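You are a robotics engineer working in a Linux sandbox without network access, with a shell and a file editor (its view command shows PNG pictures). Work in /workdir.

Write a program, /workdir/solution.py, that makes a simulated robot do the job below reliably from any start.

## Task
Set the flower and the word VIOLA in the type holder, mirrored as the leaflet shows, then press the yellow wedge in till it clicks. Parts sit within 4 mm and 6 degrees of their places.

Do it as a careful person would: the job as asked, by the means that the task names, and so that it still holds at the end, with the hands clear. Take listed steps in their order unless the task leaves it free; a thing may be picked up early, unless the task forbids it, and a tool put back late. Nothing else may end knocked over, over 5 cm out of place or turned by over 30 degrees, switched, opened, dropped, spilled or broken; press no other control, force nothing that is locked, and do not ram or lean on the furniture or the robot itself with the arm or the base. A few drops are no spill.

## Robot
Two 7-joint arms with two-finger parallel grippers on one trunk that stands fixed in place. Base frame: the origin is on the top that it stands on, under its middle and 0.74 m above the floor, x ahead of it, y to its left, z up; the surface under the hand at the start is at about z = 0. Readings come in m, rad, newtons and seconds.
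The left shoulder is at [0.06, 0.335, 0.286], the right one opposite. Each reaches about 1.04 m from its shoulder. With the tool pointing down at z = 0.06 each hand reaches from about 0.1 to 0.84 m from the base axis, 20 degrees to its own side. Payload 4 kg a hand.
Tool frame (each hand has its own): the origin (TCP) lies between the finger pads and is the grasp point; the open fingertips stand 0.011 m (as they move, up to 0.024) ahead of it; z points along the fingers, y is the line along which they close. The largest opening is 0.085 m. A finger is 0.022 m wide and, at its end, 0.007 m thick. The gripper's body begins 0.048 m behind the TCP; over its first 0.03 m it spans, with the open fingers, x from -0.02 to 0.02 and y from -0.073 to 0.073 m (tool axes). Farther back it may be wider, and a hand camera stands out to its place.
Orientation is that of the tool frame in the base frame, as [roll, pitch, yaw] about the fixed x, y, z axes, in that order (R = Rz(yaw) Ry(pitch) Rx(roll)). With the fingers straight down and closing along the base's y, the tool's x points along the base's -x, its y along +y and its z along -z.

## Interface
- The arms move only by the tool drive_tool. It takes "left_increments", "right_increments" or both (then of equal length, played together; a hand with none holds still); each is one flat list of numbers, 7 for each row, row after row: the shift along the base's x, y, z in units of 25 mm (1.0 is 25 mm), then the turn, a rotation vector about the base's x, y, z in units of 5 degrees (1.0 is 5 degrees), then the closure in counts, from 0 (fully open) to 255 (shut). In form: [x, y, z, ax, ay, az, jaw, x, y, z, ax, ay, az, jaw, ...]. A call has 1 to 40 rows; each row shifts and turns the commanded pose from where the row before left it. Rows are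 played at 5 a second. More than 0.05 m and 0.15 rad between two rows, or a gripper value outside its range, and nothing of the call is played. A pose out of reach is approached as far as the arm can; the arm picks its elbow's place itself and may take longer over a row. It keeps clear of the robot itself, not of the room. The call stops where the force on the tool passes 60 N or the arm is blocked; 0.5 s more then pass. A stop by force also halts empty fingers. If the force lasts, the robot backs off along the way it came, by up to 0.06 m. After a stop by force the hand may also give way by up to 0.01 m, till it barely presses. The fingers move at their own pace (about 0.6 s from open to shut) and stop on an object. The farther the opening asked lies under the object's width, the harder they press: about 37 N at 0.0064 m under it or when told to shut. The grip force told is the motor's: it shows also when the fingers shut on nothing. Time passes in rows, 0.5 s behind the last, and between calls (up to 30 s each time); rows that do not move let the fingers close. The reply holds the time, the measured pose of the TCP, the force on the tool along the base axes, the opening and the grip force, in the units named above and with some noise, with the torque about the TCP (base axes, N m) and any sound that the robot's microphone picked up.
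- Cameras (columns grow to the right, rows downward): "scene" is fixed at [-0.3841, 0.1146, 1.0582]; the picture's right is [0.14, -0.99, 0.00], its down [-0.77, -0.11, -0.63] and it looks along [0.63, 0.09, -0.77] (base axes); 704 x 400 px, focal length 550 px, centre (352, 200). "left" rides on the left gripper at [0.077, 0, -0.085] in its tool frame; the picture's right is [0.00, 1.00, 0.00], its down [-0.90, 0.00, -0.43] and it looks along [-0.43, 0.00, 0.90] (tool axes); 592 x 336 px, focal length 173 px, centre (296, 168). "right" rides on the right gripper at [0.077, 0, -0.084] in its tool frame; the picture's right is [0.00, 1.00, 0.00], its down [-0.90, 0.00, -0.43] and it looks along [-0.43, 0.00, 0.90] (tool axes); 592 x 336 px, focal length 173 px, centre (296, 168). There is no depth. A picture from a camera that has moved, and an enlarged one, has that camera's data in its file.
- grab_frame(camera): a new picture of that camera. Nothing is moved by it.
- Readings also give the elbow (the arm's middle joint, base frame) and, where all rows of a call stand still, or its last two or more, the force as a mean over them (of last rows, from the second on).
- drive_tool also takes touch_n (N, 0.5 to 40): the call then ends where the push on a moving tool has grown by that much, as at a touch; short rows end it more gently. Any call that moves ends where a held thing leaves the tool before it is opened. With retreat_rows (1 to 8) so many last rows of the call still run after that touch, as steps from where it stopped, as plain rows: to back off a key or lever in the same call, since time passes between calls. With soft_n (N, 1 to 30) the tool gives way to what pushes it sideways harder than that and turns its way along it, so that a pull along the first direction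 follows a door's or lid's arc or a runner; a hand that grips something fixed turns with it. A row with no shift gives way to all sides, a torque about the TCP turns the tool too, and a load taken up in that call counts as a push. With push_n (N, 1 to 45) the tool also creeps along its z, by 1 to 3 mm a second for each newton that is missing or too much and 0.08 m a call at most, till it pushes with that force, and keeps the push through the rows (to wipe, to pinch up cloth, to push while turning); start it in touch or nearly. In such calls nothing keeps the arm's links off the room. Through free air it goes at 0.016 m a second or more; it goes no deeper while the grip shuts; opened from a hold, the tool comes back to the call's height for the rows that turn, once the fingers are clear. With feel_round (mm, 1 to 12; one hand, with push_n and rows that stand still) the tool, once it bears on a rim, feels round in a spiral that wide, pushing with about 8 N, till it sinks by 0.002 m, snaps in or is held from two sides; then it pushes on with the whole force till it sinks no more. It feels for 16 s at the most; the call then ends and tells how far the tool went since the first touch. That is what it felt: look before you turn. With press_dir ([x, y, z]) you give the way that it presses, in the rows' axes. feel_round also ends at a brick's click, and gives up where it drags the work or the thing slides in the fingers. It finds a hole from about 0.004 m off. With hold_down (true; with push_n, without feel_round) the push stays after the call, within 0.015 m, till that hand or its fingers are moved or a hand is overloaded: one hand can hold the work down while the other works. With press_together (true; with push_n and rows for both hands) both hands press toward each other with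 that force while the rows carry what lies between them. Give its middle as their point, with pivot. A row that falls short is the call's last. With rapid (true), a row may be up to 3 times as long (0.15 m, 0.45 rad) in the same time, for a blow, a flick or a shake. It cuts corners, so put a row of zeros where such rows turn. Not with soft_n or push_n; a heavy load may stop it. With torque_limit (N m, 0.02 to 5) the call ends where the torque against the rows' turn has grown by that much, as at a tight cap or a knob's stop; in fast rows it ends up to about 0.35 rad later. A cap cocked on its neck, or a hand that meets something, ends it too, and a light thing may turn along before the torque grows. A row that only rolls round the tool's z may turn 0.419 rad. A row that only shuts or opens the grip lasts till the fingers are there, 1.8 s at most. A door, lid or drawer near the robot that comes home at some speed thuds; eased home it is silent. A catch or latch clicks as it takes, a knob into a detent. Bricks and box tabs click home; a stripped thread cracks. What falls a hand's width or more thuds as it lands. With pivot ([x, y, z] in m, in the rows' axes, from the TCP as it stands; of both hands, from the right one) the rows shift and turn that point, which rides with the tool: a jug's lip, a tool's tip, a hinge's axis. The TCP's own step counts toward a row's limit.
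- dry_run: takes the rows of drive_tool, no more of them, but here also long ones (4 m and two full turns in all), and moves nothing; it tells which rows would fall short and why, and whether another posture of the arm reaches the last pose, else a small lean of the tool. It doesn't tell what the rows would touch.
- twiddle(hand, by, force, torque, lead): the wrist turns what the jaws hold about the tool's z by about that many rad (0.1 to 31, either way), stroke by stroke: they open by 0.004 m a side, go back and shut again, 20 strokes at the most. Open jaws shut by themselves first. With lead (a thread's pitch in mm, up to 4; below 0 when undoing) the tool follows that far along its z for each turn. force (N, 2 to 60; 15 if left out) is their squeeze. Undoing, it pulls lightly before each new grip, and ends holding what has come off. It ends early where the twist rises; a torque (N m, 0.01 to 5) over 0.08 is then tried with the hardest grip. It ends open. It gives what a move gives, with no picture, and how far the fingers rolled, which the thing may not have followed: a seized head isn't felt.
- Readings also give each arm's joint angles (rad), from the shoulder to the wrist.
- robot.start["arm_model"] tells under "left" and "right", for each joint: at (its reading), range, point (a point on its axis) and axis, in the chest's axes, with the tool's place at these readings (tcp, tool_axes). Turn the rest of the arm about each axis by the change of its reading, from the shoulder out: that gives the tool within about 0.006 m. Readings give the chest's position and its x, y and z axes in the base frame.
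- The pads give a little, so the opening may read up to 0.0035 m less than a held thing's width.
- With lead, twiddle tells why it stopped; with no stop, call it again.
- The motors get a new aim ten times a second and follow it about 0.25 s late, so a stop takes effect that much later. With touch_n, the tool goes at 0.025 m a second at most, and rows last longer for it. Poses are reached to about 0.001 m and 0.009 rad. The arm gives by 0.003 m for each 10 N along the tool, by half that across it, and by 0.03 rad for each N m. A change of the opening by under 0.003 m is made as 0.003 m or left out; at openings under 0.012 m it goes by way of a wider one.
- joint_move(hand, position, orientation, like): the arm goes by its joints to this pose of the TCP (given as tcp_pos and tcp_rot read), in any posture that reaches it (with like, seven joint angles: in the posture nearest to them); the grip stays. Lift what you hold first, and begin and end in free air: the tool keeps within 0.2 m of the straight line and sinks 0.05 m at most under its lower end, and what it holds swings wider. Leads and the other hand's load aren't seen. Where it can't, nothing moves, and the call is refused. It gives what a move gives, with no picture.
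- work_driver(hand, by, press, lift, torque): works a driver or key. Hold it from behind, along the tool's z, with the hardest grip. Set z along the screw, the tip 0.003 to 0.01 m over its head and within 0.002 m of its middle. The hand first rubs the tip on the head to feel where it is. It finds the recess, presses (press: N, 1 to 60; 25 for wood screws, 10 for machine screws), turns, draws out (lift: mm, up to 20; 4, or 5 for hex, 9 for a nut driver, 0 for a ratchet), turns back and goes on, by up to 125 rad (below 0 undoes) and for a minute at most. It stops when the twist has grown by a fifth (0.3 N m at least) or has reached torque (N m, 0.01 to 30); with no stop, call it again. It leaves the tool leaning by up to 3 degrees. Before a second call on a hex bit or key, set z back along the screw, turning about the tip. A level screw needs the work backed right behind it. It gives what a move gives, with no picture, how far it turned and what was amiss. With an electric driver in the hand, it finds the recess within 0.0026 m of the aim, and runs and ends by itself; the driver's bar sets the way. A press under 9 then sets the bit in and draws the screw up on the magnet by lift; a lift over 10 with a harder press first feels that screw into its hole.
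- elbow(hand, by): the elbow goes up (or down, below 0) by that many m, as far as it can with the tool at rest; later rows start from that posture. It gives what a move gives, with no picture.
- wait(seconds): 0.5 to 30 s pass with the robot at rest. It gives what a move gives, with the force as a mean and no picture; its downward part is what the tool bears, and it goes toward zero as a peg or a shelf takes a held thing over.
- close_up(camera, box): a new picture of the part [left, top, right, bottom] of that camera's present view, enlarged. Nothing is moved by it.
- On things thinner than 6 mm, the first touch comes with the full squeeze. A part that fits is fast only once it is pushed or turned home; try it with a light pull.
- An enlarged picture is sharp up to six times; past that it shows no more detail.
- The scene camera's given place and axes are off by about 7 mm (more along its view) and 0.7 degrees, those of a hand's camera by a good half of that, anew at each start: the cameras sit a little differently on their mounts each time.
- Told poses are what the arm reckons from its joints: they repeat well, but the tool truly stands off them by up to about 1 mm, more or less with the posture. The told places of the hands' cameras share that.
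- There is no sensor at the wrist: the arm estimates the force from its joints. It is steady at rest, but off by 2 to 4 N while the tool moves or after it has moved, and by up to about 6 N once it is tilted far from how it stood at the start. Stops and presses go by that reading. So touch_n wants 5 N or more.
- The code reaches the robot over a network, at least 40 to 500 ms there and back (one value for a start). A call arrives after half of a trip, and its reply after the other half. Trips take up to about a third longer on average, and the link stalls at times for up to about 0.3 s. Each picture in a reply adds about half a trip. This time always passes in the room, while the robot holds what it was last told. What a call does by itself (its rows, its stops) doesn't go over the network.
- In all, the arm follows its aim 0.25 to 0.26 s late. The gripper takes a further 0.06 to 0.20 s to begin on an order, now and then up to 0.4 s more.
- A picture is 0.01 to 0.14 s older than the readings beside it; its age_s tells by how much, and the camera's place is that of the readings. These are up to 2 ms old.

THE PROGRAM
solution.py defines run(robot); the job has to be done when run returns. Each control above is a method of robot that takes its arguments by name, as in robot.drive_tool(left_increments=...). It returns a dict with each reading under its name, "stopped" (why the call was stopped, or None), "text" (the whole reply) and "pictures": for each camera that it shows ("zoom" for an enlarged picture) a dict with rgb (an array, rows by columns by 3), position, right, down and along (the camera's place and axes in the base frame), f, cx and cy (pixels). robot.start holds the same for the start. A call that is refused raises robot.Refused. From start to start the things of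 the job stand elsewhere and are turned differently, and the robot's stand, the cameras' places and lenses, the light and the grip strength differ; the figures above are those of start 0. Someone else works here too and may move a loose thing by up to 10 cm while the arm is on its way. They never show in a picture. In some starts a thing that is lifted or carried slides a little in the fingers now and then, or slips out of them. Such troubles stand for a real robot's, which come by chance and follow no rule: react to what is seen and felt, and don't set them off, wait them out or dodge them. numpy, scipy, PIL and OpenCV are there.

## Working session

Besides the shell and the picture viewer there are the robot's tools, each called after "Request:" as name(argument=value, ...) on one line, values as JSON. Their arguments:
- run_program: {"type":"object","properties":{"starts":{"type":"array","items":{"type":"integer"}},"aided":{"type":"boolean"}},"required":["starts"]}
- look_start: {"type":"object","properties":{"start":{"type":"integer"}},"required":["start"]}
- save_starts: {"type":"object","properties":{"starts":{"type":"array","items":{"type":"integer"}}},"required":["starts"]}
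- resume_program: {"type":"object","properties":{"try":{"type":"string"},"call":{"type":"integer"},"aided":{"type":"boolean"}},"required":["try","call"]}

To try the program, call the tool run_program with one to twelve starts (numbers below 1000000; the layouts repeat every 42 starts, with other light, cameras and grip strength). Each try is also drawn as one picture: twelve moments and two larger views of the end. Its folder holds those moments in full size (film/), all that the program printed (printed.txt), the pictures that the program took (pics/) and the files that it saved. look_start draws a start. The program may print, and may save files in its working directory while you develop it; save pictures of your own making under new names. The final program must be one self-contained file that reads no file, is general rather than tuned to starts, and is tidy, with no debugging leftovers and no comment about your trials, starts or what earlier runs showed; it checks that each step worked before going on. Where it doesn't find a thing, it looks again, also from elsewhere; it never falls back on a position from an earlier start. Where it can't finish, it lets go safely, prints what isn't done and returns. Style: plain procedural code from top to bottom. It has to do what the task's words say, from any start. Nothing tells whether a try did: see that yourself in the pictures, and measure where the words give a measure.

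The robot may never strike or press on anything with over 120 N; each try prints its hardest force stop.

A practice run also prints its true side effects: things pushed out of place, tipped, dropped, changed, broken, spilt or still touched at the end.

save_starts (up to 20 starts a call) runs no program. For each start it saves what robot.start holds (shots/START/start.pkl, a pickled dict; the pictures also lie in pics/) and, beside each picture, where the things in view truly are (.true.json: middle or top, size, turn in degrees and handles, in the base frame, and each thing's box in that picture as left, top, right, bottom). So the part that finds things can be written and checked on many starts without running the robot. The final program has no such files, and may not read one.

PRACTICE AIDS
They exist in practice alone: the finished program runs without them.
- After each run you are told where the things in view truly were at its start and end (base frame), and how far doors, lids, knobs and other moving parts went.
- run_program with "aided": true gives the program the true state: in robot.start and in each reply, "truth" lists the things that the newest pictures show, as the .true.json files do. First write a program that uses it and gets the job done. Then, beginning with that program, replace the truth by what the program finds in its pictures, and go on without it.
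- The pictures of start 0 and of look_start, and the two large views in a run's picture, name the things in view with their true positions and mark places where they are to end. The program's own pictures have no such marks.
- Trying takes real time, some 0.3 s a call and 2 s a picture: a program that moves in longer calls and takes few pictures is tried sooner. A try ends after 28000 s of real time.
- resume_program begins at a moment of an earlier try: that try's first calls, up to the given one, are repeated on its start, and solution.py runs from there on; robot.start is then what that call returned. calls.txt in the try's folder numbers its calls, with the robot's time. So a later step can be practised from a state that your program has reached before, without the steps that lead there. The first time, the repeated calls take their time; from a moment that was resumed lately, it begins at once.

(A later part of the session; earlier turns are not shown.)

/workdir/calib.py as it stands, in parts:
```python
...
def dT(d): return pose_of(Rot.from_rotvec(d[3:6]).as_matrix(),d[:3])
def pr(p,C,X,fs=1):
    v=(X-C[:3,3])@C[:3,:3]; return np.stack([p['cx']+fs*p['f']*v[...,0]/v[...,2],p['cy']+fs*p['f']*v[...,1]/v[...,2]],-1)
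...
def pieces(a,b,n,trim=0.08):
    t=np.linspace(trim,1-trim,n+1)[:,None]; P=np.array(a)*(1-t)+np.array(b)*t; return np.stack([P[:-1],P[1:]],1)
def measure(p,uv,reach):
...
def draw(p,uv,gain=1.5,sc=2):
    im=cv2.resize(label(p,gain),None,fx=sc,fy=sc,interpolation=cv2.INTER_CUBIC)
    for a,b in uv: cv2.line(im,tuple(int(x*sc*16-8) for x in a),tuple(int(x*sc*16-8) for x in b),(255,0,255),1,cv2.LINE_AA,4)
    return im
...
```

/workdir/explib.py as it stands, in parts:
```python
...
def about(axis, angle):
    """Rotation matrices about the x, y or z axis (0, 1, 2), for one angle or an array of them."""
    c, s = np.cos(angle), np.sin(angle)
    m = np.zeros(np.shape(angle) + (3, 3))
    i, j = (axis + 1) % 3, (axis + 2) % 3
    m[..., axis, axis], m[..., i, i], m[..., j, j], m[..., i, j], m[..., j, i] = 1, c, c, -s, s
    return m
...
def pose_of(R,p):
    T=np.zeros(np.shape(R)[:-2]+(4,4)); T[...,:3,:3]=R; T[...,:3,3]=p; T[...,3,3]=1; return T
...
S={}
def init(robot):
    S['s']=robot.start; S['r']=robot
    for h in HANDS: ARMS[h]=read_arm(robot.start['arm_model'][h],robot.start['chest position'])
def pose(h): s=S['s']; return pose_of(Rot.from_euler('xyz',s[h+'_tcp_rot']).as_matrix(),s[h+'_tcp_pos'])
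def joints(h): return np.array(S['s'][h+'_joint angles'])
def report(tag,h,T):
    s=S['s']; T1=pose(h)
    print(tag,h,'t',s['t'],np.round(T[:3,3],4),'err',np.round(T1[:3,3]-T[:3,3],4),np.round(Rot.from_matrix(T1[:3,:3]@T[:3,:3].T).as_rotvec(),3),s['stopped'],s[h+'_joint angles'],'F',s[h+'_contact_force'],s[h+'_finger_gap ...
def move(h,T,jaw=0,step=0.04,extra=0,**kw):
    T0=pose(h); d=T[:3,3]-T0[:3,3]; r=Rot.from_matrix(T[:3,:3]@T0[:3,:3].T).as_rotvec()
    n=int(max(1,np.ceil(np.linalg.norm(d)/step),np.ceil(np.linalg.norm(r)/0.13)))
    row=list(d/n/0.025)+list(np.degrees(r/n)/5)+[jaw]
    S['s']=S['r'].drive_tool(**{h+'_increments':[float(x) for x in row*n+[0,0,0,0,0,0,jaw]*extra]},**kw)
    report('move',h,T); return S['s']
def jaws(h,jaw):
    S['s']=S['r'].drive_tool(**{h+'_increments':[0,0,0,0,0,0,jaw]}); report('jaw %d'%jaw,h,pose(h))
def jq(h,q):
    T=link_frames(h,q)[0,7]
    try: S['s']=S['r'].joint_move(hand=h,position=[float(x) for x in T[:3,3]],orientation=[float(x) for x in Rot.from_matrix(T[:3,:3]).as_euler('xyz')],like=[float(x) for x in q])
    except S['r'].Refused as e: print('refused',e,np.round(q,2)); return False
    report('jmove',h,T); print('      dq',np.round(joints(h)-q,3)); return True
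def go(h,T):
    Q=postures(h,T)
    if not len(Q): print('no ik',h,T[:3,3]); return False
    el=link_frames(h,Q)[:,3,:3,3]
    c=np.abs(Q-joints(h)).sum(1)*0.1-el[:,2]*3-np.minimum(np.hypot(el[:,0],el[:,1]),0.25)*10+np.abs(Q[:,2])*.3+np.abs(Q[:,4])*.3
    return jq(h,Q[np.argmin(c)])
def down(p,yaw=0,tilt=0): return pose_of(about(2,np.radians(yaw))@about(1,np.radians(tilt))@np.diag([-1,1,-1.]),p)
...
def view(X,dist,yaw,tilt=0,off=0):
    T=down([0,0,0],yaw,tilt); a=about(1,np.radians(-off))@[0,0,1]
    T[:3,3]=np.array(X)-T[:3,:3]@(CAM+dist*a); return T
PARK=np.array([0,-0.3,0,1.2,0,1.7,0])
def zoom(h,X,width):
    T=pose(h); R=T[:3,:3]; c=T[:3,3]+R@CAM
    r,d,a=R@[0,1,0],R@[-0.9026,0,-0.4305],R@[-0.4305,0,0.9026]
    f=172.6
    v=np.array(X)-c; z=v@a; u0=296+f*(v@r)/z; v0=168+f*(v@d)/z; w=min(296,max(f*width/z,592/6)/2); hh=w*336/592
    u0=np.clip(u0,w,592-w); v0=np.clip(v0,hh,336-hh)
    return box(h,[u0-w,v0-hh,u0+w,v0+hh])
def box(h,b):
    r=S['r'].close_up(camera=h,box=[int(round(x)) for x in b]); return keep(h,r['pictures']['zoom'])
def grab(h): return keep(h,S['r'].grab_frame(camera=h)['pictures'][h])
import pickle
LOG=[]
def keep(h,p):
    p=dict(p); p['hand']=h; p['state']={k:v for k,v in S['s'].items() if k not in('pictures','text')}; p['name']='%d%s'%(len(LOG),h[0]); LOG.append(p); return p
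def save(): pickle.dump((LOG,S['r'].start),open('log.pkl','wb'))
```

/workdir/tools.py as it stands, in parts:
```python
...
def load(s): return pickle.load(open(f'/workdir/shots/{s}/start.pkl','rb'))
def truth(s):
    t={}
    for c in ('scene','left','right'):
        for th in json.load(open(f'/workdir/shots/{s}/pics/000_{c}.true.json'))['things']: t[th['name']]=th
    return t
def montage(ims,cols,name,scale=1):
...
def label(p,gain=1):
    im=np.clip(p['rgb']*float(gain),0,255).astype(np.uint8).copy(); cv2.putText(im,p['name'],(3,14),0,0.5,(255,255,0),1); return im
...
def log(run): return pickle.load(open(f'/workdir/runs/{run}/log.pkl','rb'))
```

```bash
cd /workdir && cat > padfit.py <<'E'
from calib import *
M0=pose_of(np.array([[0,-0.9026,-0.4305],[1,0,0],[0,-0.4305,0.9026]]),[0.077,0,-0.085])
pn='a b z0 z1 xf zs xp zp y1 y2 xq'.split()
p0=np.array([44.3,49.5,-24.5,10.5,-11,11,14,-52,9,14.5,11])/1000
def padlines(g):
    a,b,z0,z1,xf,zs,xp,zp,y1,y2,xq=g; E=[];K=[]; x=0.011; G=0.0426
    def add(name,a,b,n,trim=0.1): E.append(pieces(a,b,n,trim)); K.extend([name]*n)
    for s in (1,-1):
        add('A',(x,s*a,z0),(x,s*a,z1),5); add('B',(x,s*b,z0),(x,s*b,z1),5)
        add('C',(x,s*a,z0),(x,s*b,z0),1,.2); add('D',(x,s*a,z1),(x,s*b,z1),1,.2)
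        add('E',(xf,s*G,z0),(xf,s*G,z1-0.002),5); add('F',(-0.008,s*G,zs),(0.008,s*G,zs),2)
        add('G',(xp,s*y1,zp),(xp,s*y2,zp),2)
    return np.concatenate(E),np.array(K)
def coarse(p,E):
    g=np.sqrt(p['rgb'].astype(np.float32).mean(2)); g=cv2.GaussianBlur(g,(0,0),2)
    gx,gy=cv2.Sobel(g,-1,1,0),cv2.Sobel(g,-1,0,1)
    r=np.arange(-12,12.1,0.75)/1000; T=np.stack(np.meshgrid(r,r,r),-1).reshape(-1,1,3)
    uv=pr(p,M0,E); t=uv[:,1]-uv[:,0]; n=np.stack([-t[:,1],t[:,0]],1); n/=np.linalg.norm(n,axis=1)[:,None]
    U=pr(p,M0,E.mean(1)-T@M0[:3,:3].T); u=np.clip(U[...,0].astype(int),0,591); v=np.clip(U[...,1].astype(int),0,335)
    sc=np.minimum(np.abs(gx[v,u]*n[:,0]+gy[v,u]*n[:,1]),2.0).sum(1)
    return T[sc.argmax(),0]
if __name__=='__main__':
    g,Hs,DB,pads=pickle.load(open('tmp/cal.pkl','rb'))
    views=[(p,c) for c in range(8) for p in pads[c]]
    D=np.zeros((len(views),7))
    for i,(p,c) in enumerate(views): D[i,:3]=coarse(p,padlines(p0)[0])
    print(D*1000)
    x=np.r_[p0,D.ravel()]; ng=len(p0)
    def uvs(x):
        E,K=padlines(x[:ng]); D=x[ng:].reshape(-1,7)
        return [pr(p,M0@dT(D[i]),E,1+D[i,6]) for i,(p,c) in enumerate(views)]
    for it,reach in enumerate((5,4,3,2,2,2)):
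        M=[measure(v[0],uv,reach) for v,uv in zip(views,uvs(x))]
        def res(x):
            D=x[ng:].reshape(-1,7)
            return np.concatenate([(((uv.mean(1)-m)*n).sum(1)*np.minimum(b/0.15,1))[ok]/0.3 for uv,(m,n,ok,b) in zip(uvs(x),M)]+[(x[:ng]-p0)/0.002,(D/[.004,.004,.004,.007,.007,.007,0.0001]).ravel()])
        x=least_squares(res,x,loss='soft_l1',x_scale=0.001,max_nfev=8).x
    print(' '.join(f'{a}={v*1000:.2f}' for a,v in zip(pn,x)))
    D=x[ng:].reshape(-1,7)
    for i,(p,c) in enumerate(views): print(c,D[i,:6]*1000,(D[i]-DB[c])[:6]*1000)
    E,K=padlines(x[:ng])
    print({k:round(float(np.median(np.abs(np.concatenate([((uv.mean(1)-m)*n).sum(1)[ok&(K==k)] for uv,(m,n,ok,b) in zip(uvs(x),M)])))),2) for k in np.unique(K)})
    montage([draw(views[i][0],uvs(x)[i],sc=1.5) for i in (0,2,6,12)],2,'tmp/m1.png')
    pickle.dump((x[:ng],D),open('tmp/pad.pkl','wb'))
E
python padfit.py
```

```text
[[ 0.75 -6.    6.    0.    0.    0.    0.  ]
 [ 0.75 -6.75  5.25  0.    0.    0.    0.  ]
 [ 1.5   0.   -3.75  0.    0.    0.    0.  ]
 [ 1.5   0.   -3.    0.    0.    0.    0.  ]
 [-0.75  0.    3.75  0.    0.    0.    0.  ]
 [-0.75  0.75  4.5   0.    0.    0.    0.  ]
 [-0.75  3.75  2.25  0.    0.    0.    0.  ]
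 [-1.5   3.    1.5   0.    0.    0.    0.  ]
 [ 2.25 -4.5  -1.5   0.    0.    0.    0.  ]
 [ 2.25 -4.5  -1.5   0.    0.    0.    0.  ]
 [ 0.    3.   -2.25  0.    0.    0.    0.  ]
 [ 0.    2.25 -1.5   0.    0.    0.    0.  ]
 [-3.   -3.    3.    0.    0.    0.    0.  ]
 [-3.   -3.75  2.25  0.    0.    0.    0.  ]
 [-3.75 -0.75  0.    0.    0.    0.    0.  ]
 [-3.75 -2.25  2.25  0.    0.    0.    0.  ]]
a=44.23 b=49.43 z0=-24.72 z1=9.62 xf=-10.51 zs=8.91 xp=12.53 zp=-51.67 y1=9.02 y2=14.47 xq=11.00
0 [ 0.93 -5.21  5.39  9.47 -5.57 -2.95] [ 0.23  0.38  1.12  5.09  0.7  -3.65]
0 [ 0.75 -5.34  5.47  7.96 -4.57 -3.93] [ 0.05  0.25  1.19  3.57  1.69 -4.63]
1 [ 2.2  -0.21 -4.25 -3.75 -8.87 -0.67] [ 0.27  0.98 -1.03  2.88 -0.61 -6.41]
1 [ 1.88 -0.   -4.27 -1.38 -6.22 -1.23] [-0.05  1.19 -1.05  5.25  2.05 -6.97]
2 [-0.56  1.94  4.38 12.88 -2.11 -0.69] [ 0.33  1.11  1.3  11.4  -0.32  0.28]
2 [-0.88  1.5   4.42  7.56  0.39 -1.96] [ 0.01  0.67  1.34  6.07  2.18 -0.99]
3 [-1.03  3.48  1.3  -1.74 -3.39 -4.48] [ 0.33  1.61 -0.88  5.41 -1.01 -5.78]
3 [-1.2   3.58  1.27 -0.84 -1.79 -4.61] [ 0.15  1.71 -0.91  6.31  0.6  -5.91]
4 [ 2.65 -4.09 -1.44  1.33  0.28  6.05] [ 0.77 -0.08  1.27  3.75 -1.4  -6.8 ]
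4 [ 2.41 -4.12 -1.45  1.02  1.88  5.05] [ 0.52 -0.1   1.26  3.44  0.2  -7.79]
5 [ 0.73  4.22 -2.89 10.18 -5.77 -0.75] [ 0.39  3.73 -2.13 23.94 -3.28 -5.19]
5 [ 0.39  2.12 -1.69 -7.09 -1.92 -0.03] [ 0.06  1.63 -0.92  6.68  0.57 -4.47]
6 [-2.92 -2.32  1.96  7.7  -0.22 -4.9 ] [-0.35  2.58 -2.34  9.69  4.2  -8.27]
6 [-2.7  -2.23  1.93  8.9  -2.01 -4.09] [-0.13  2.67 -2.36 10.9   2.41 -7.45]
7 [-3.7  -0.77 -1.   -1.63 -2.6  -3.51] [-0.06  1.37 -0.93  1.68  0.38 -6.39]
7 [-3.27 -2.01  2.21  1.73 -4.85 -1.34] [ 0.37  0.13  2.27  5.04 -1.86 -4.22]
{np.str_('A'): 0.22, np.str_('B'): 0.1, np.str_('C'): 0.14, np.str_('D'): 0.19, np.str_('E'): 0.15, np.str_('F'): 0.11, np.str_('G'): 0.06}
```

View /workdir/tmp/m1.png

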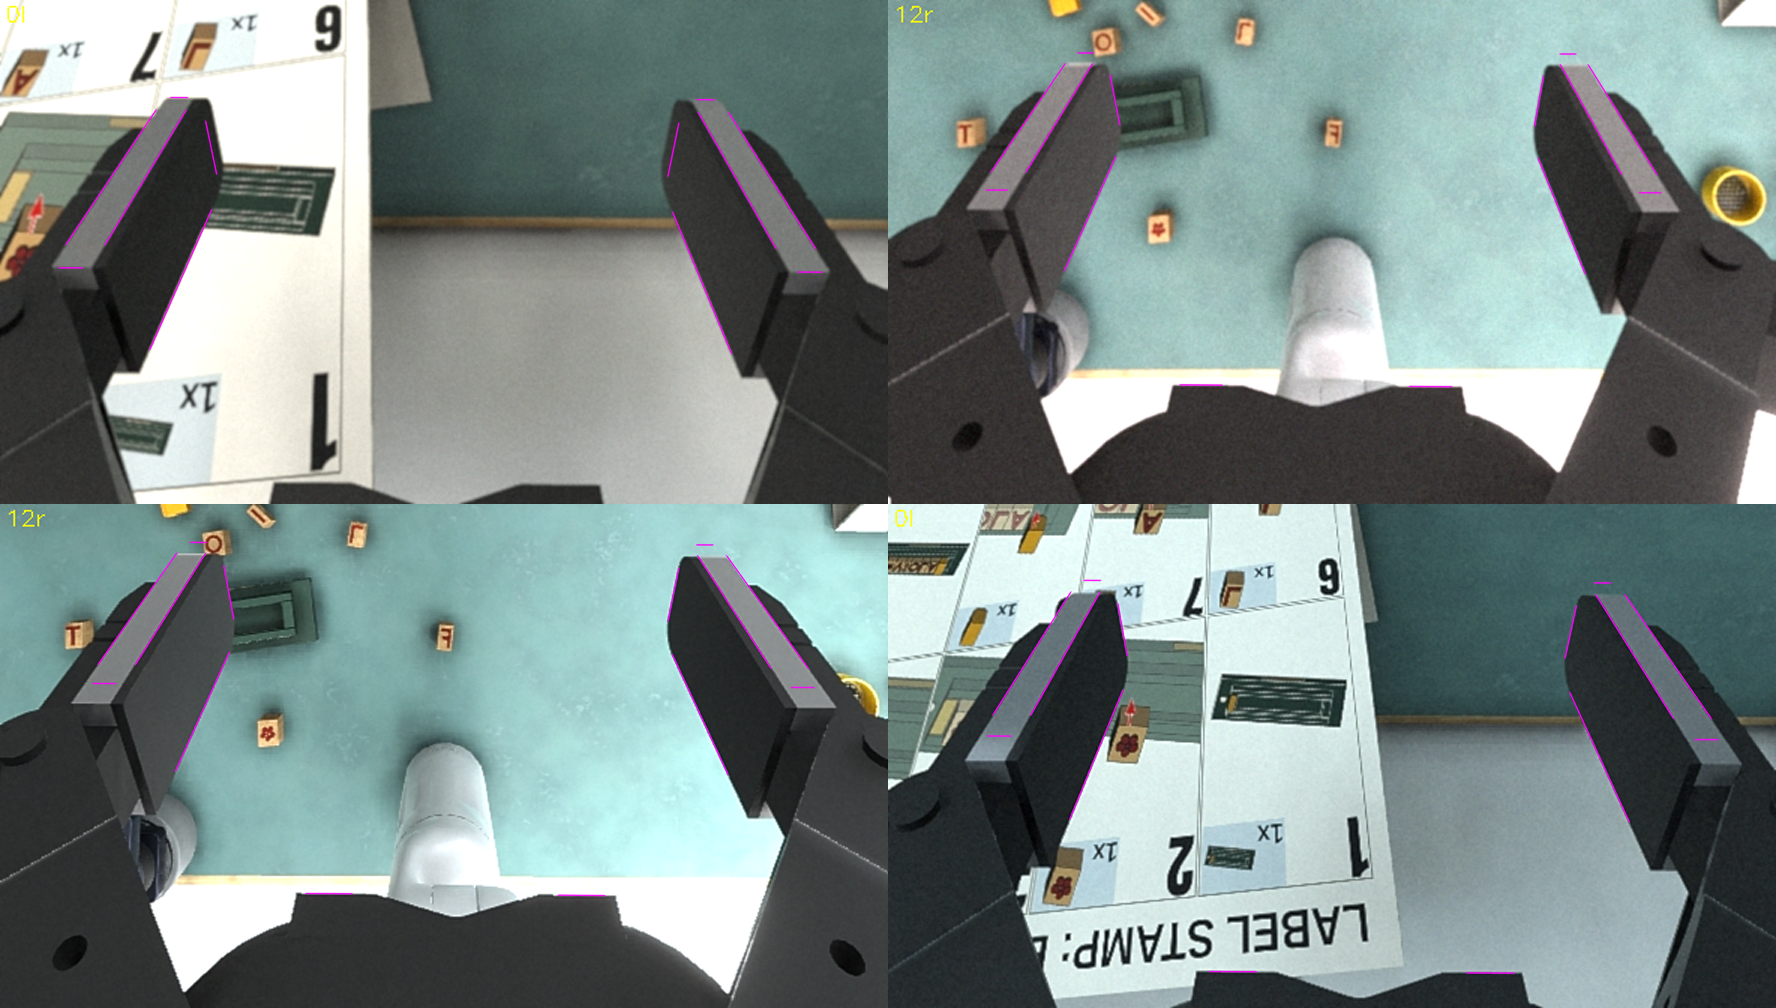

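```bash
cd /workdir && sed -i 's/p0=np.array(\[44.3,49.5,-24.5,10.5,-11,11,14,-52,9,14.5,11\])/p0=np.array([44.2,49.4,-28,6.3,-10.5,8.9,12.5,-51.7,9,14.5,11])/' padfit.py && python padfit.py | tail -19
```

```text
 [-3.75 -0.75 -0.75  0.    0.    0.    0.  ]]
a=44.21 b=49.41 z0=-28.26 z1=6.05 xf=-10.53 zs=8.91 xp=9.02 zp=-49.79 y1=9.01 y2=14.51 xq=11.00
0 [ 0.9  -3.67  2.28  9.5  -5.2  -2.91] [ 0.2   1.91 -1.99  5.12  1.07 -3.62]
0 [ 0.88 -3.67  2.29  9.49 -5.71 -3.85] [ 0.18  1.92 -1.98  5.11  0.55 -4.56]
1 [ 2.3   0.29 -4.35  1.34 -9.26  0.23] [ 0.37  1.49 -1.14  7.96 -0.99 -5.51]
1 [ 1.95 -0.02 -4.31 -2.32 -6.48 -0.48] [ 0.03  1.18 -1.09  4.31  1.78 -6.22]
2 [-0.59  3.56  1.16 13.64 -1.61 -0.5 ] [ 0.3   2.73 -1.92 12.15  0.18  0.47]
2 [-0.79  3.19  1.23  9.25 -0.31 -1.81] [ 0.1   2.36 -1.86  7.76  1.48 -0.84]
3 [-1.38  3.57  1.28 -1.33 -0.97 -6.08] [-0.03  1.71 -0.9   5.82  1.42 -7.37]
3 [-1.27  3.65  1.23 -0.59 -1.39 -5.08] [ 0.08  1.78 -0.95  6.56  1.   -6.38]
4 [ 2.71 -2.52 -4.63  1.56 -0.16  6.17] [ 0.82  1.5  -1.93  3.97 -1.84 -6.68]
4 [ 2.48 -2.55 -4.62  1.26  1.22  5.09] [ 0.6   1.46 -1.91  3.68 -0.46 -7.76]
5 [ 0.41  2.5  -1.79 -3.28 -2.53  0.27] [ 0.07  2.01 -1.02 10.49 -0.04 -4.17]
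5 [ 0.46  2.22 -1.76 -6.76 -2.3   0.4 ] [ 0.13  1.73 -0.99  7.    0.19 -4.04]
6 [-2.61 -2.85  2.26  2.76 -1.92 -2.9 ] [-0.05  2.05 -2.03  4.76  2.5  -6.26]
6 [-2.64 -2.88  2.27  2.34 -2.2  -3.47] [-0.07  2.02 -2.02  4.34  2.22 -6.84]
7 [-3.8  -0.89 -0.87 -3.24 -1.95 -3.79] [-0.16  1.25 -0.81  0.07  1.03 -6.66]
7 [-3.46 -0.58 -0.96  0.38 -3.45 -1.82] [ 0.18  1.56 -0.9   3.69 -0.47 -4.7 ]
{np.str_('A'): 0.22, np.str_('B'): 0.1, np.str_('C'): 0.1, np.str_('D'): 0.17, np.str_('E'): 0.16, np.str_('F'): 0.06, np.str_('G'): 0.06}
```

View /workdir/tmp/m1.png

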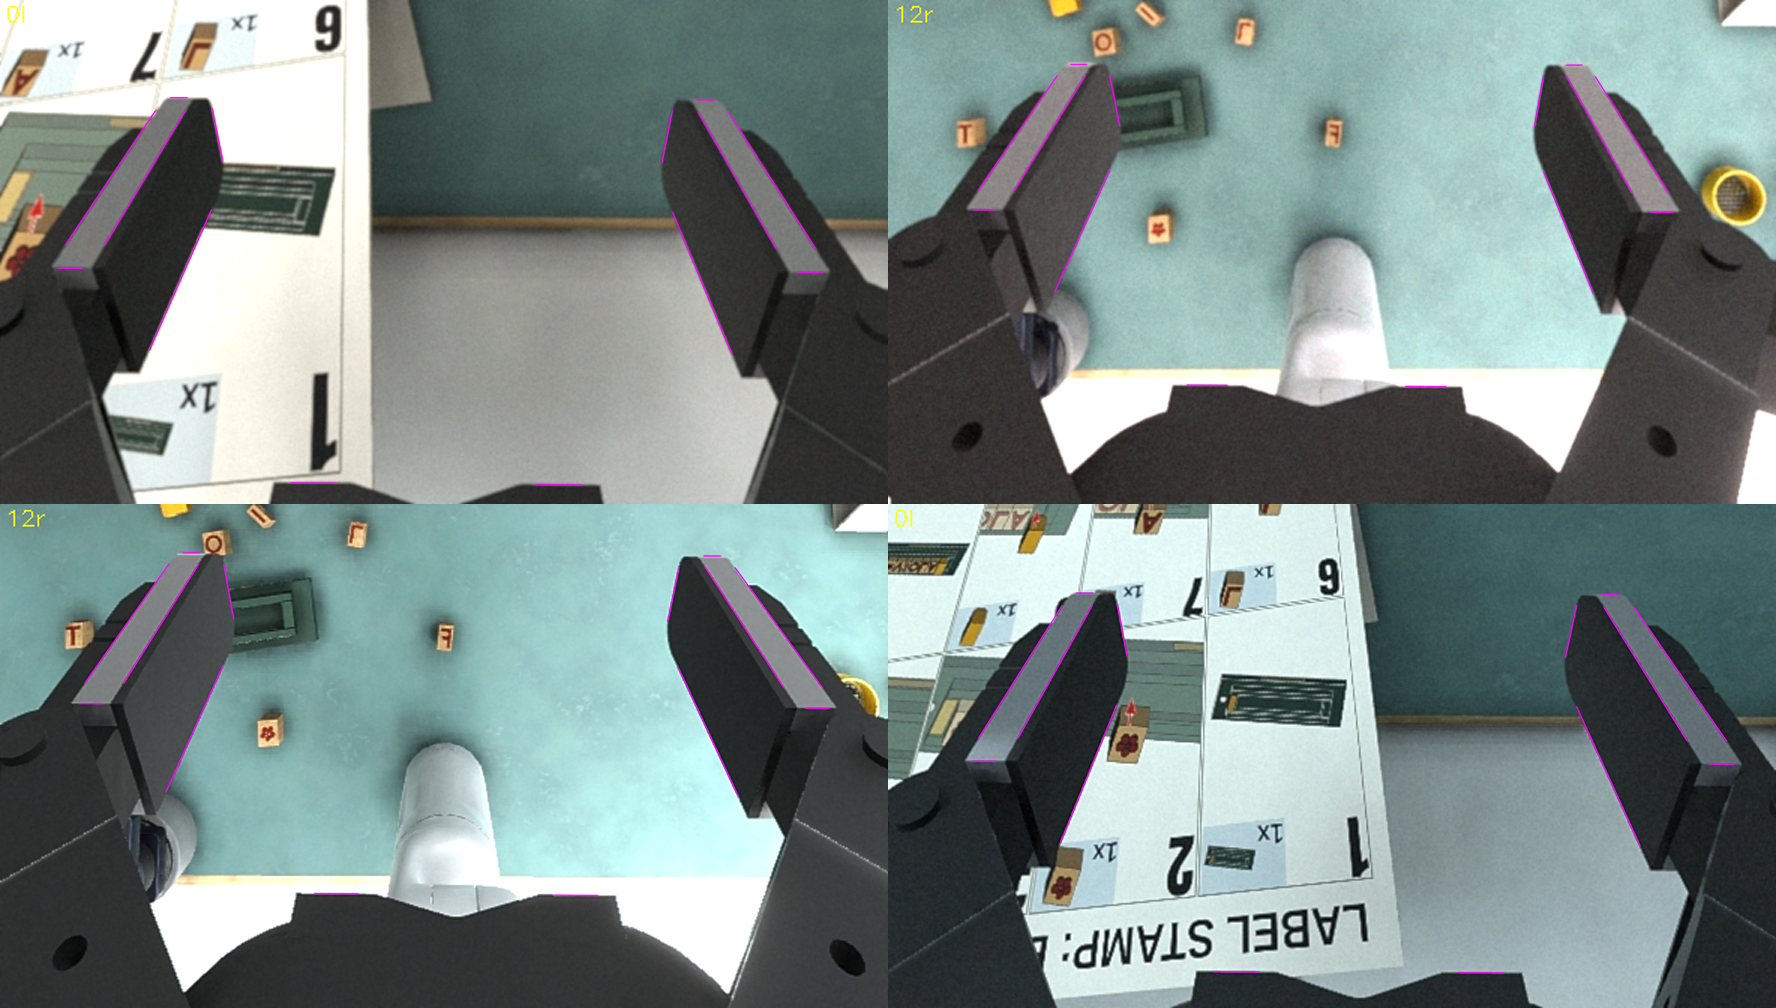

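```bash
cd /workdir && cat > t1.py <<'E'
from padfit import *
g,Hs,DB,pads=pickle.load(open('tmp/cal.pkl','rb')); pg,D=pickle.load(open('tmp/pad.pkl','rb'))
views=[(p,c) for c in range(8) for p in pads[c]]
DB=DB.copy(); DB[1::2,:3]+=np.array([0,0,0.001])@M0[:3,:3]
pg=pg.copy(); pg[[2,3,5,7]]+=0.0027; D[:,:3]+=np.array([0,0,0.0027])@M0[:3,:3]
x=np.r_[pg,D.ravel()]; ng=len(pg)
def uvs(x):
    E,K=padlines(x[:ng]); D=x[ng:].reshape(-1,7)
    return [pr(p,M0@dT(D[i]),E) for i,(p,c) in enumerate(views)]
import padfit
for it,reach in enumerate((3,2,2)):
    M=[measure(v[0],uv,reach) for v,uv in zip(views,uvs(x))]
    def res(x):
        D=x[ng:].reshape(-1,7)
        return np.concatenate([(((uv.mean(1)-m)*n).sum(1)*np.minimum(b/0.15,1))[ok]/0.3 for uv,(m,n,ok,b) in zip(uvs(x),M)]+[(x[:ng]-pg)/0.002,((D-np.repeat(DB,2,0))/[.0004,.0003,.0003,.002,.002,.02,1]).ravel()])
    x=least_squares(res,x,loss='soft_l1',x_scale=0.001,max_nfev=8).x
print(' '.join(f'{a}={v*1000:.2f}' for a,v in zip(pn,x)))
D=x[ng:].reshape(-1,7); d=(D-np.repeat(DB,2,0))[:,:6]*1000; print(d.mean(0),d.std(0))
pickle.dump((x[:ng],D),open('tmp/pad2.pkl','wb'))
for s in (19,0,12):
    print(s,{k:(v['centre'],v.get('yaw')) for k,v in truth(s).items()})
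E
python t1.py
```

```text
a=44.60 b=49.85 z0=-25.40 z1=9.06 xf=-9.95 zs=11.17 xp=9.21 zp=-47.21 y1=9.01 y2=14.51 xq=11.00
[ 0.19  0.09  0.03  1.61  0.46 -5.05] [0.18 0.27 0.08 1.79 0.63 2.21]
19 {'type holder': ([0.242, -0.079, 0.014], 99.0), 'flower block': ([0.123, -0.133, 0.013], 94.0), 'letter v block': ([0.186, 0.066, 0.013], -86.0), 'letter i block': ([0.364, -0.114, 0.013], 138.0), 'letter o block': ([0.332, -0.064, 0.013], 100.0), 'letter l block': ([0.343, -0.227, 0.013], 82.0), 'letter a block': ([0.145, -0.014, 0.013], -125.0), 'yellow wedge': ([0.379, -0.01, 0.008], 108.0), 'leaflet': ([0.567, -0.111, 0.133], -80.0), 'letter t block': ([0.228, 0.09, 0.013], -86.0), 'letter f block': ([0.228, -0.33, 0.013], -96.0)}
0 {'type holder': ([0.308, 0.234, 0.014], -132.0), 'flower block': ([0.416, 0.234, 0.013], 175.0), 'letter v block': ([0.363, 0.163, 0.013], 55.0), 'letter i block': ([0.286, 0.096, 0.013], -150.0), 'letter o block': ([0.461, 0.166, 0.013], 60.0), 'letter l block': ([0.185, 0.266, 0.013], 13.0), 'letter a block': ([0.21, 0.057, 0.013], -108.0), 'yellow wedge': ([0.374, 0.421, 0.008], -67.0), 'leaflet': ([0.567, 0.051, 0.133], -140.0), 'letter t block': ([0.437, 0.397, 0.013], -131.0), 'letter f block': ([0.14, 0.1, 0.013], -141.0)}
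12 {'type holder': ([0.207, 0.153, 0.014], -94.0), 'flower block': ([0.131, 0.147, 0.013], 30.0), 'letter v block': ([0.211, -0.007, 0.013], -1.0), 'letter i block': ([0.037, 0.148, 0.013], -95.0), 'letter o block': ([0.271, -0.028, 0.013], -164.0), 'letter l block': ([0.064, 0.227, 0.013], 90.0), 'letter a block': ([0.118, -0.038, 0.013], 25.0), 'yellow wedge': ([0.311, 0.094, 0.008], -106.0), 'leaflet': ([0.536, 0.114, 0.133], -73.0), 'letter t block': ([0.178, 0.34, 0.013], -86.0), 'letter f block': ([0.178, -0.08, 0.013], -96.0)}
```

```bash
cd /workdir && python - <<'E'
s=open('explib.py').read()
s=s.replace("    print(tag,h,'t',s['t'],","    print(tag,h,'t',s['t'],file=OUT,end=' ');print(").replace("s[h+'_finger_gap'],s[h+'_finger_force'])","s[h+'_finger_gap'],s[h+'_finger_force'],[l for l in s['text'].split('\\n') if not l.startswith(('left_','right_','t:','chest','truth'))],file=OUT)")
s=s.replace("print('      dq',np.round(joints(h)-q,3)); ","").replace("S={}\n","S={}\nOUT=open('out.txt','w')\n").replace("def save(): ","def save(): OUT.flush(); ")
s=s.replace("return keep(h,r['pictures']['zoom'])","return keep(h,r['pictures']['zoom'],r)").replace("def grab(h): return keep(h,S['r'].grab_frame(camera=h)['pictures'][h])","def grab(h): r=S['r'].grab_frame(camera=h); return keep(h,r['pictures'][h],r)")
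s=s.replace("def keep(h,p):\n","def keep(h,p,r):\n").replace("for k,v in S['s'].items() if k not in('pictures','text')}","for k,v in {**S['s'],**r}.items() if k not in('pictures',)}; p['keys']=list(r)")
open('explib.py','w').write(s)
E
cp explib.py solution.py; cat >> solution.py <<'E'
W={'flower':.022,'v':.021,'i':.012,'o':.023,'l':.017,'a':.022}
def tz(h): return zoom(h,pose(h)[:3,3]+pose(h)[:3,2]*0.02,0.09)
def run(robot):
    init(robot)
    T={t['name']:t for t in robot.start['truth']}
    H=T['type holder']; hy=H['yaw']; u=about(2,np.radians(hy))[:,0]; hc=np.r_[H['centre'][:2],0]
    h='right' if hc[1]<0 else 'left'; o='left' if h=='right' else 'right'
    try:
        jq(o,PARK); box(h,[160,182,432,336])
        edge=0.0667
        for n,(k,w) in enumerate(W.items()):
            t=T['flower block' if k=='flower' else f'letter {k} block']; b=np.r_[t['centre'][:2],0]; ub=about(2,np.radians(t['yaw']))[:,0]
            off=w/2-0.012; flip=0 if n%2 else 180
            g=b+ub*off
            print('==',k,file=OUT)
            go(h,down(g+[0,0,0.10],t['yaw']+flip)); jaws(h,100); tz(h)
            move(h,down(g+[0,0,0.0385],t['yaw']+flip),100,step=0.02); jaws(h,255); tz(h)
            move(h,down(g+[0,0,0.10],t['yaw']+flip),255)
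            p=hc+u*(edge-w/2+off-0.003)
            go(h,down(p+[0,0,0.10],hy+flip)); move(h,down(p+[0,0,0.075],hy+flip),255); tz(h); zoom(h,hc,0.25)
            move(h,down(p+[0,0,0.044],hy+flip),255,step=0.003,touch_n=6)
            q=pose(h)[:3,3]+[0,0,0.0007]; move(h,down(q,hy+flip),255)
            move(h,down(q+u*0.006,hy+flip),255,step=0.001,touch_n=5); tz(h)
            jaws(h,130); move(h,down(p+[0,0,0.10],hy+flip),130); tz(h)
            edge-=w
        t=T['yellow wedge']; b=np.r_[t['centre'][:2],0]
        go(h,view(b,0.15,t['yaw']+90,0)); zoom(h,b,0.08)
        go(h,view(hc,0.2,hy+90,0)); zoom(h,hc,0.22)
    finally: save()
E
```

```text
(no output)
```

Request:
run_program(starts=[19,0], aided=true)

```text
start 19: the program ran to its end; ended at 171 s after 113 calls; force stops 0; side effects: ty t tipped; ty t was pushed out of place; picture: runs/010_start19/film.png
truly, at the start (base frame, m): type holder middle [0.242, -0.079, 0.014], turned 99.0 degrees; flower block middle [0.123, -0.133, 0.013], turned 94.0 degrees; letter v block middle [0.186, 0.066, 0.013], turned -86.0 degrees; letter i block middle [0.364, -0.114, 0.013], turned 138.0 degrees; letter o block middle [0.332, -0.064, 0.013], turned 100.0 degrees; letter l block middle [0.343, -0.227, 0.013], turned 82.0 degrees; letter a block middle [0.145, -0.014, 0.013], turned -125.0 degrees; yellow wedge middle [0.379, -0.01, 0.008], turned 108.0 degrees; leaflet middle [0.567, -0.111, 0.133], turned -80.0 degrees; letter t block middle [0.228, 0.09, 0.013], turned -86.0 degrees; letter f block middle [0.228, -0.33, 0.013], turned -96.0 degrees
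truly, at the end (base frame, m): type holder middle [0.242, -0.079, 0.014], turned 99.0 degrees; flower block middle [0.123, -0.133, 0.013], turned 94.0 degrees; letter v block middle [0.236, -0.041, 0.029], turned 99.0 degrees; letter i block middle [0.239, -0.058, 0.029], turned 99.0 degrees; letter o block middle [0.242, -0.076, 0.029], turned 100.0 degrees; letter l block middle [0.245, -0.095, 0.029], turned 99.0 degrees; letter a block middle [0.248, -0.116, 0.029], turned 99.0 degrees; yellow wedge middle [0.379, -0.01, 0.008], turned 108.0 degrees; letter t block middle [0.215, 0.091, 0.014], turned -77.0 degrees; letter f block middle [0.228, -0.33, 0.013], turned -96.0 degrees; leaflet middle [0.567, -0.111, 0.133], turned -80.0 degrees
no ik right [ 0.12306976 -0.13399756  0.1       ]

start 0: the program ran to its end; ended at 186 s after 113 calls; force stops 0; side effects: none; picture: runs/010_start0/film.png
truly, at the start (base frame, m): type holder middle [0.308, 0.234, 0.014], turned -132.0 degrees; flower block middle [0.416, 0.234, 0.013], turned 175.0 degrees; letter v block middle [0.363, 0.163, 0.013], turned 55.0 degrees; letter i block middle [0.286, 0.096, 0.013], turned -150.0 degrees; letter o block middle [0.461, 0.166, 0.013], turned 60.0 degrees; letter l block middle [0.185, 0.266, 0.013], turned 13.0 degrees; letter a block middle [0.21, 0.057, 0.013], turned -108.0 degrees; yellow wedge middle [0.374, 0.421, 0.008], turned -67.0 degrees; leaflet middle [0.567, 0.051, 0.133], turned -140.0 degrees; letter t block middle [0.437, 0.397, 0.013], turned -131.0 degrees; letter f block middle [0.14, 0.1, 0.013], turned -141.0 degrees
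truly, at the end (base frame, m): type holder middle [0.308, 0.234, 0.014], turned -132.0 degrees; flower block middle [0.271, 0.192, 0.029], turned -132.0 degrees; letter v block middle [0.285, 0.208, 0.029], turned -132.0 degrees; letter i block middle [0.296, 0.221, 0.029], turned -133.0 degrees; letter o block middle [0.443, 0.23, 0.013], turned 61.0 degrees; letter l block middle [0.185, 0.266, 0.013], turned 13.0 degrees; letter a block middle [0.333, 0.261, 0.029], turned -133.0 degrees; yellow wedge middle [0.374, 0.421, 0.008], turned -67.0 degrees; leaflet middle [0.567, 0.051, 0.133], turned -140.0 degrees; letter t block middle [0.437, 0.397, 0.013], turned -131.0 degrees; letter f block middle [0.14, 0.1, 0.013], turned -141.0 degrees
no ik left [0.1815897  0.26521267 0.1       ]
```

```bash
cd /workdir && sed -n '/== v/,/== o/p' runs/010_start0/out.txt | cut -c1-330; python - <<'E'
from tools import *
L,st=log('010_start0'); print(L[3]['keys']); print(L[3]['state']['text'][:900])
montage([label(p,1.2) for p in L[1:7]+L[7:13]],3,'tmp/m1.png',0.9)
E
```

```text
== v
jmove left t 39.4 [0.3621 0.1618 0.1   ] err [ 0.0002 -0.0004  0.0001] [ 0.002  0.003 -0.   ] None [0.468, 0.422, -0.049, 2.128, 0.037, 0.597, 1.639] F [-0.1, -0.7, 0.5] 0.042 0.1 []
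jaw 100 left t 40.4 [0.362  0.1613 0.1   ] err [0. 0. 0.] [0. 0. 0.] None [0.469, 0.421, -0.049, 2.129, 0.037, 0.595, 1.639] F [-0.2, -0.7, 0.5] 0.0519 0.0 ["left joints allow a turn about the tool's z of: [2.618, -5.934]"]
move left t 41.9 [0.3621 0.1618 0.0385] err [-0.0004  0.0009 -0.0001] [-0.001 -0.001 -0.   ] None [0.471, 0.572, -0.042, 2.187, 0.059, 0.38, 1.62] F [-0.1, -1.0, 0.3] 0.0519 0.0 ["left joints allow a turn about the tool's z of: [2.618, -5.934]"]
jaw 255 left t 43.6 [0.3618 0.1625 0.0386] err [0. 0. 0.] [0. 0. 0.] None [0.471, 0.572, -0.042, 2.189, 0.059, 0.379, 1.62] F [-0.1, -0.9, 0.2] 0.0279 36.9 ["left joints allow a turn about the tool's z of: [2.618, -5.934]"]
move left t 44.7 [0.3621 0.1618 0.1   ] err [0.0001 0.0003 0.0004] [-0.002 -0.003 -0.   ] None [0.473, 0.415, -0.038, 2.135, 0.028, 0.588, 1.649] F [-0.6, -0.6, -0.7] 0.0279 37.0 ["left joints allow a turn about the tool's z of: [2.618, -5.934]"]
jmove left t 54.0 [0.2881 0.2119 0.1   ] err [-0.0001  0.0006 -0.0004] [-0.002 -0.003 -0.002] None [0.506, 0.276, 0.044, 2.403, -0.03, 0.459, -1.274] F [0.8, 0.4, 0.0] 0.0279 36.7 []
move left t 54.8 [0.2881 0.2119 0.075 ] err [-0.0004 -0.      0.0008] [0.001 0.001 0.005] None [0.506, 0.358, 0.04, 2.429, -0.04, 0.358, -1.272] F [-0.5, -0.4, -0.6] 0.0279 36.1 ["left joints allow a turn about the tool's z of: [5.76, -3.142]"]
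move left t 57.4 [0.2881 0.2119 0.044 ] err [0.0001 0.0001 0.0108] [ 0.002  0.003 -0.004] stopped in row 9 (left hand): the force on the tool changed by as much as was asked; the commanded pose now lies on the row's line, as far along as the tool got [0.497, 0.431, 0.031, 2.449, -0.049, 0.265, -1.257] F [-0.2, -0.4, 1.0] 0.0279 
move left t 58.2 [0.2882 0.212  0.0555] err [-0.0002 -0.0007  0.    ] [ 0.002  0.003 -0.004] None [0.501, 0.429, 0.033, 2.447, -0.049, 0.269, -1.258] F [-0.9, 0.0, -0.1] 0.0279 36.9 ["left joints allow a turn about the tool's z of: [5.76, -3.142]"]
move left t 60.6 [0.2842 0.2075 0.0555] err [ 0.0013  0.001  -0.0007] [-0.002 -0.003  0.005] stopped in row 6 (left hand): the force on the tool changed by as much as was asked; the commanded pose now lies on the row's line, as far along as the tool got [0.511, 0.428, 0.031, 2.456, -0.058, 0.255, -1.271] F [0.5, 0.9, 0.3] 0.0279
jaw 130 left t 61.7 [0.2855 0.2085 0.0548] err [0. 0. 0.] [0. 0. 0.] None [0.511, 0.429, 0.031, 2.456, -0.058, 0.255, -1.271] F [0.4, -0.2, 0.2] 0.042 0.0 ["left joints allow a turn about the tool's z of: [5.934, -3.142]"]
move left t 62.7 [0.2881 0.2119 0.1   ] err [-0.0001  0.0002  0.0007] [-0.004 -0.004  0.005] None [0.518, 0.272, 0.058, 2.402, -0.038, 0.463, -1.271] F [0.1, -0.5, -1.1] 0.042 0.0 ["left joints allow a turn about the tool's z of: [6.109, -3.491]"]
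== i
jmove left t 72.5 [0.2912 0.099  0.1   ] err [-0.0003  0.0001 -0.0002] [-0.001 -0.002 -0.   ] None [0.785, 0.387, 0.003, 2.194, 0.0, 0.559, 1.836] F [0.0, -0.6, 0.0] 0.042 0.0 []
jaw 100 left t 73.5 [0.2909 0.0991 0.0998] err [0. 0. 0.] [0. 0. 0.] None [0.785, 0.387, 0.003, 2.194, 0.0, 0.559, 1.836] F [-0.2, -0.7, -0.1] 0.0519 0.0 ["left joints allow a turn about the tool's z of: [2.443, -6.109]"]
move left t 75.0 [0.2912 0.099  0.0385] err [ 0.0005 -0.0002  0.0002] [-0.    -0.001 -0.   ] None [0.778, 0.552, -0.005, 2.244, 0.014, 0.344, 1.822] F [-0.7, -1.1, 0.5] 0.0519 0.0 ["left joints allow a turn about the tool's z of: [2.443, -6.283]"]
jaw 255 left t 76.2 [0.2917 0.0988 0.0389] err [0. 0. 0.] [0. 0. 0.] None [0.778, 0.552, -0.005, 2.244, 0.014, 0.344, 1.822] F [-0.3, -1.2, 0.2] 0.0279 36.7 ["left joints allow a turn about the tool's z of: [2.443, -6.283]"]
move left t 77.3 [0.2912 0.099  0.1   ] err [0.     0.0002 0.0005] [ 0.002  0.004 -0.002] None [0.789, 0.387, 0.012, 2.187, -0.01, 0.571, 1.85] F [-0.3, -0.5, 0.9] 0.0279 37.1 ["left joints allow a turn about the tool's z of: [2.443, -6.109]"]
jmove left t 79.1 [0.3022 0.2275 0.1   ] err [ 0.0002  0.0007 -0.0002] [-0.003  0.002 -0.002] None [0.354, 0.29, -0.042, 2.379, 0.021, 0.473, 1.892] F [-0.2, -0.5, -0.7] 0.0279 37.0 []
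move left t 79.9 [0.3022 0.2275 0.075 ] err [-0.0008 -0.0004  0.0006] [ 0.001 -0.005 -0.   ] None [0.375, 0.365, -0.031, 2.414, 0.037, 0.36, 1.866] F [-0.5, -0.2, -0.2] 0.0279 36.5 ["left joints allow a turn about the tool's z of: [2.618, -6.283]"]
move left t 82.5 [0.3022 0.2275 0.044 ] err [0.0001 0.0001 0.011 ] [ 0.003 -0.    -0.   ] stopped in row 9 (left hand): the force on the tool changed by as much as was asked; the commanded pose now lies on the row's line, as far along as the tool got [0.377, 0.438, -0.026, 2.428, 0.049, 0.278, 1.857] F [-0.8, -0.2, 0.8] 0.0279 3
move left t 83.3 [0.3023 0.2276 0.0557] err [ 0.     -0.0007 -0.0007] [ 0.005  0.003 -0.   ] None [0.382, 0.438, -0.024, 2.426, 0.049, 0.281, 1.852] F [-1.7, 1.0, 0.4] 0.0279 36.7 ["left joints allow a turn about the tool's z of: [2.618, -6.283]"]
move left t 85.0 [0.2983 0.2231 0.0557] err [0.0014 0.0013 0.0007] [ 0.002 -0.001  0.002] None [0.391, 0.431, -0.026, 2.433, 0.045, 0.278, 1.841] F [1.3, 4.1, -0.5] 0.0279 37.0 ["left joints allow a turn about the tool's z of: [2.618, -6.283]"]
jaw 130 left t 86.6 [0.2999 0.2245 0.0564] err [0. 0. 0.] [0. 0. 0.] None [0.394, 0.431, -0.024, 2.433, 0.047, 0.278, 1.84] F [0.8, 0.0, -0.5] 0.042 0.1 ["left joints allow a turn about the tool's z of: [2.618, -6.283]"]
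move left t 87.5 [0.3022 0.2275 0.1   ] err [-0.0021 -0.0014  0.0005] [-0.007 -0.005  0.002] None [0.34, 0.283, -0.068, 2.388, 0.031, 0.464, 1.868] F [0.3, 0.4, -0.1] 0.042 0.1 ["left joints allow a turn about the tool's z of: [2.793, -6.283]"]
== o
['stopped', 'text', '4.85 times; it has an f, cx and cy of its own', 'truth', 'pictures']
4.85 times; it has an f, cx and cy of its own
```

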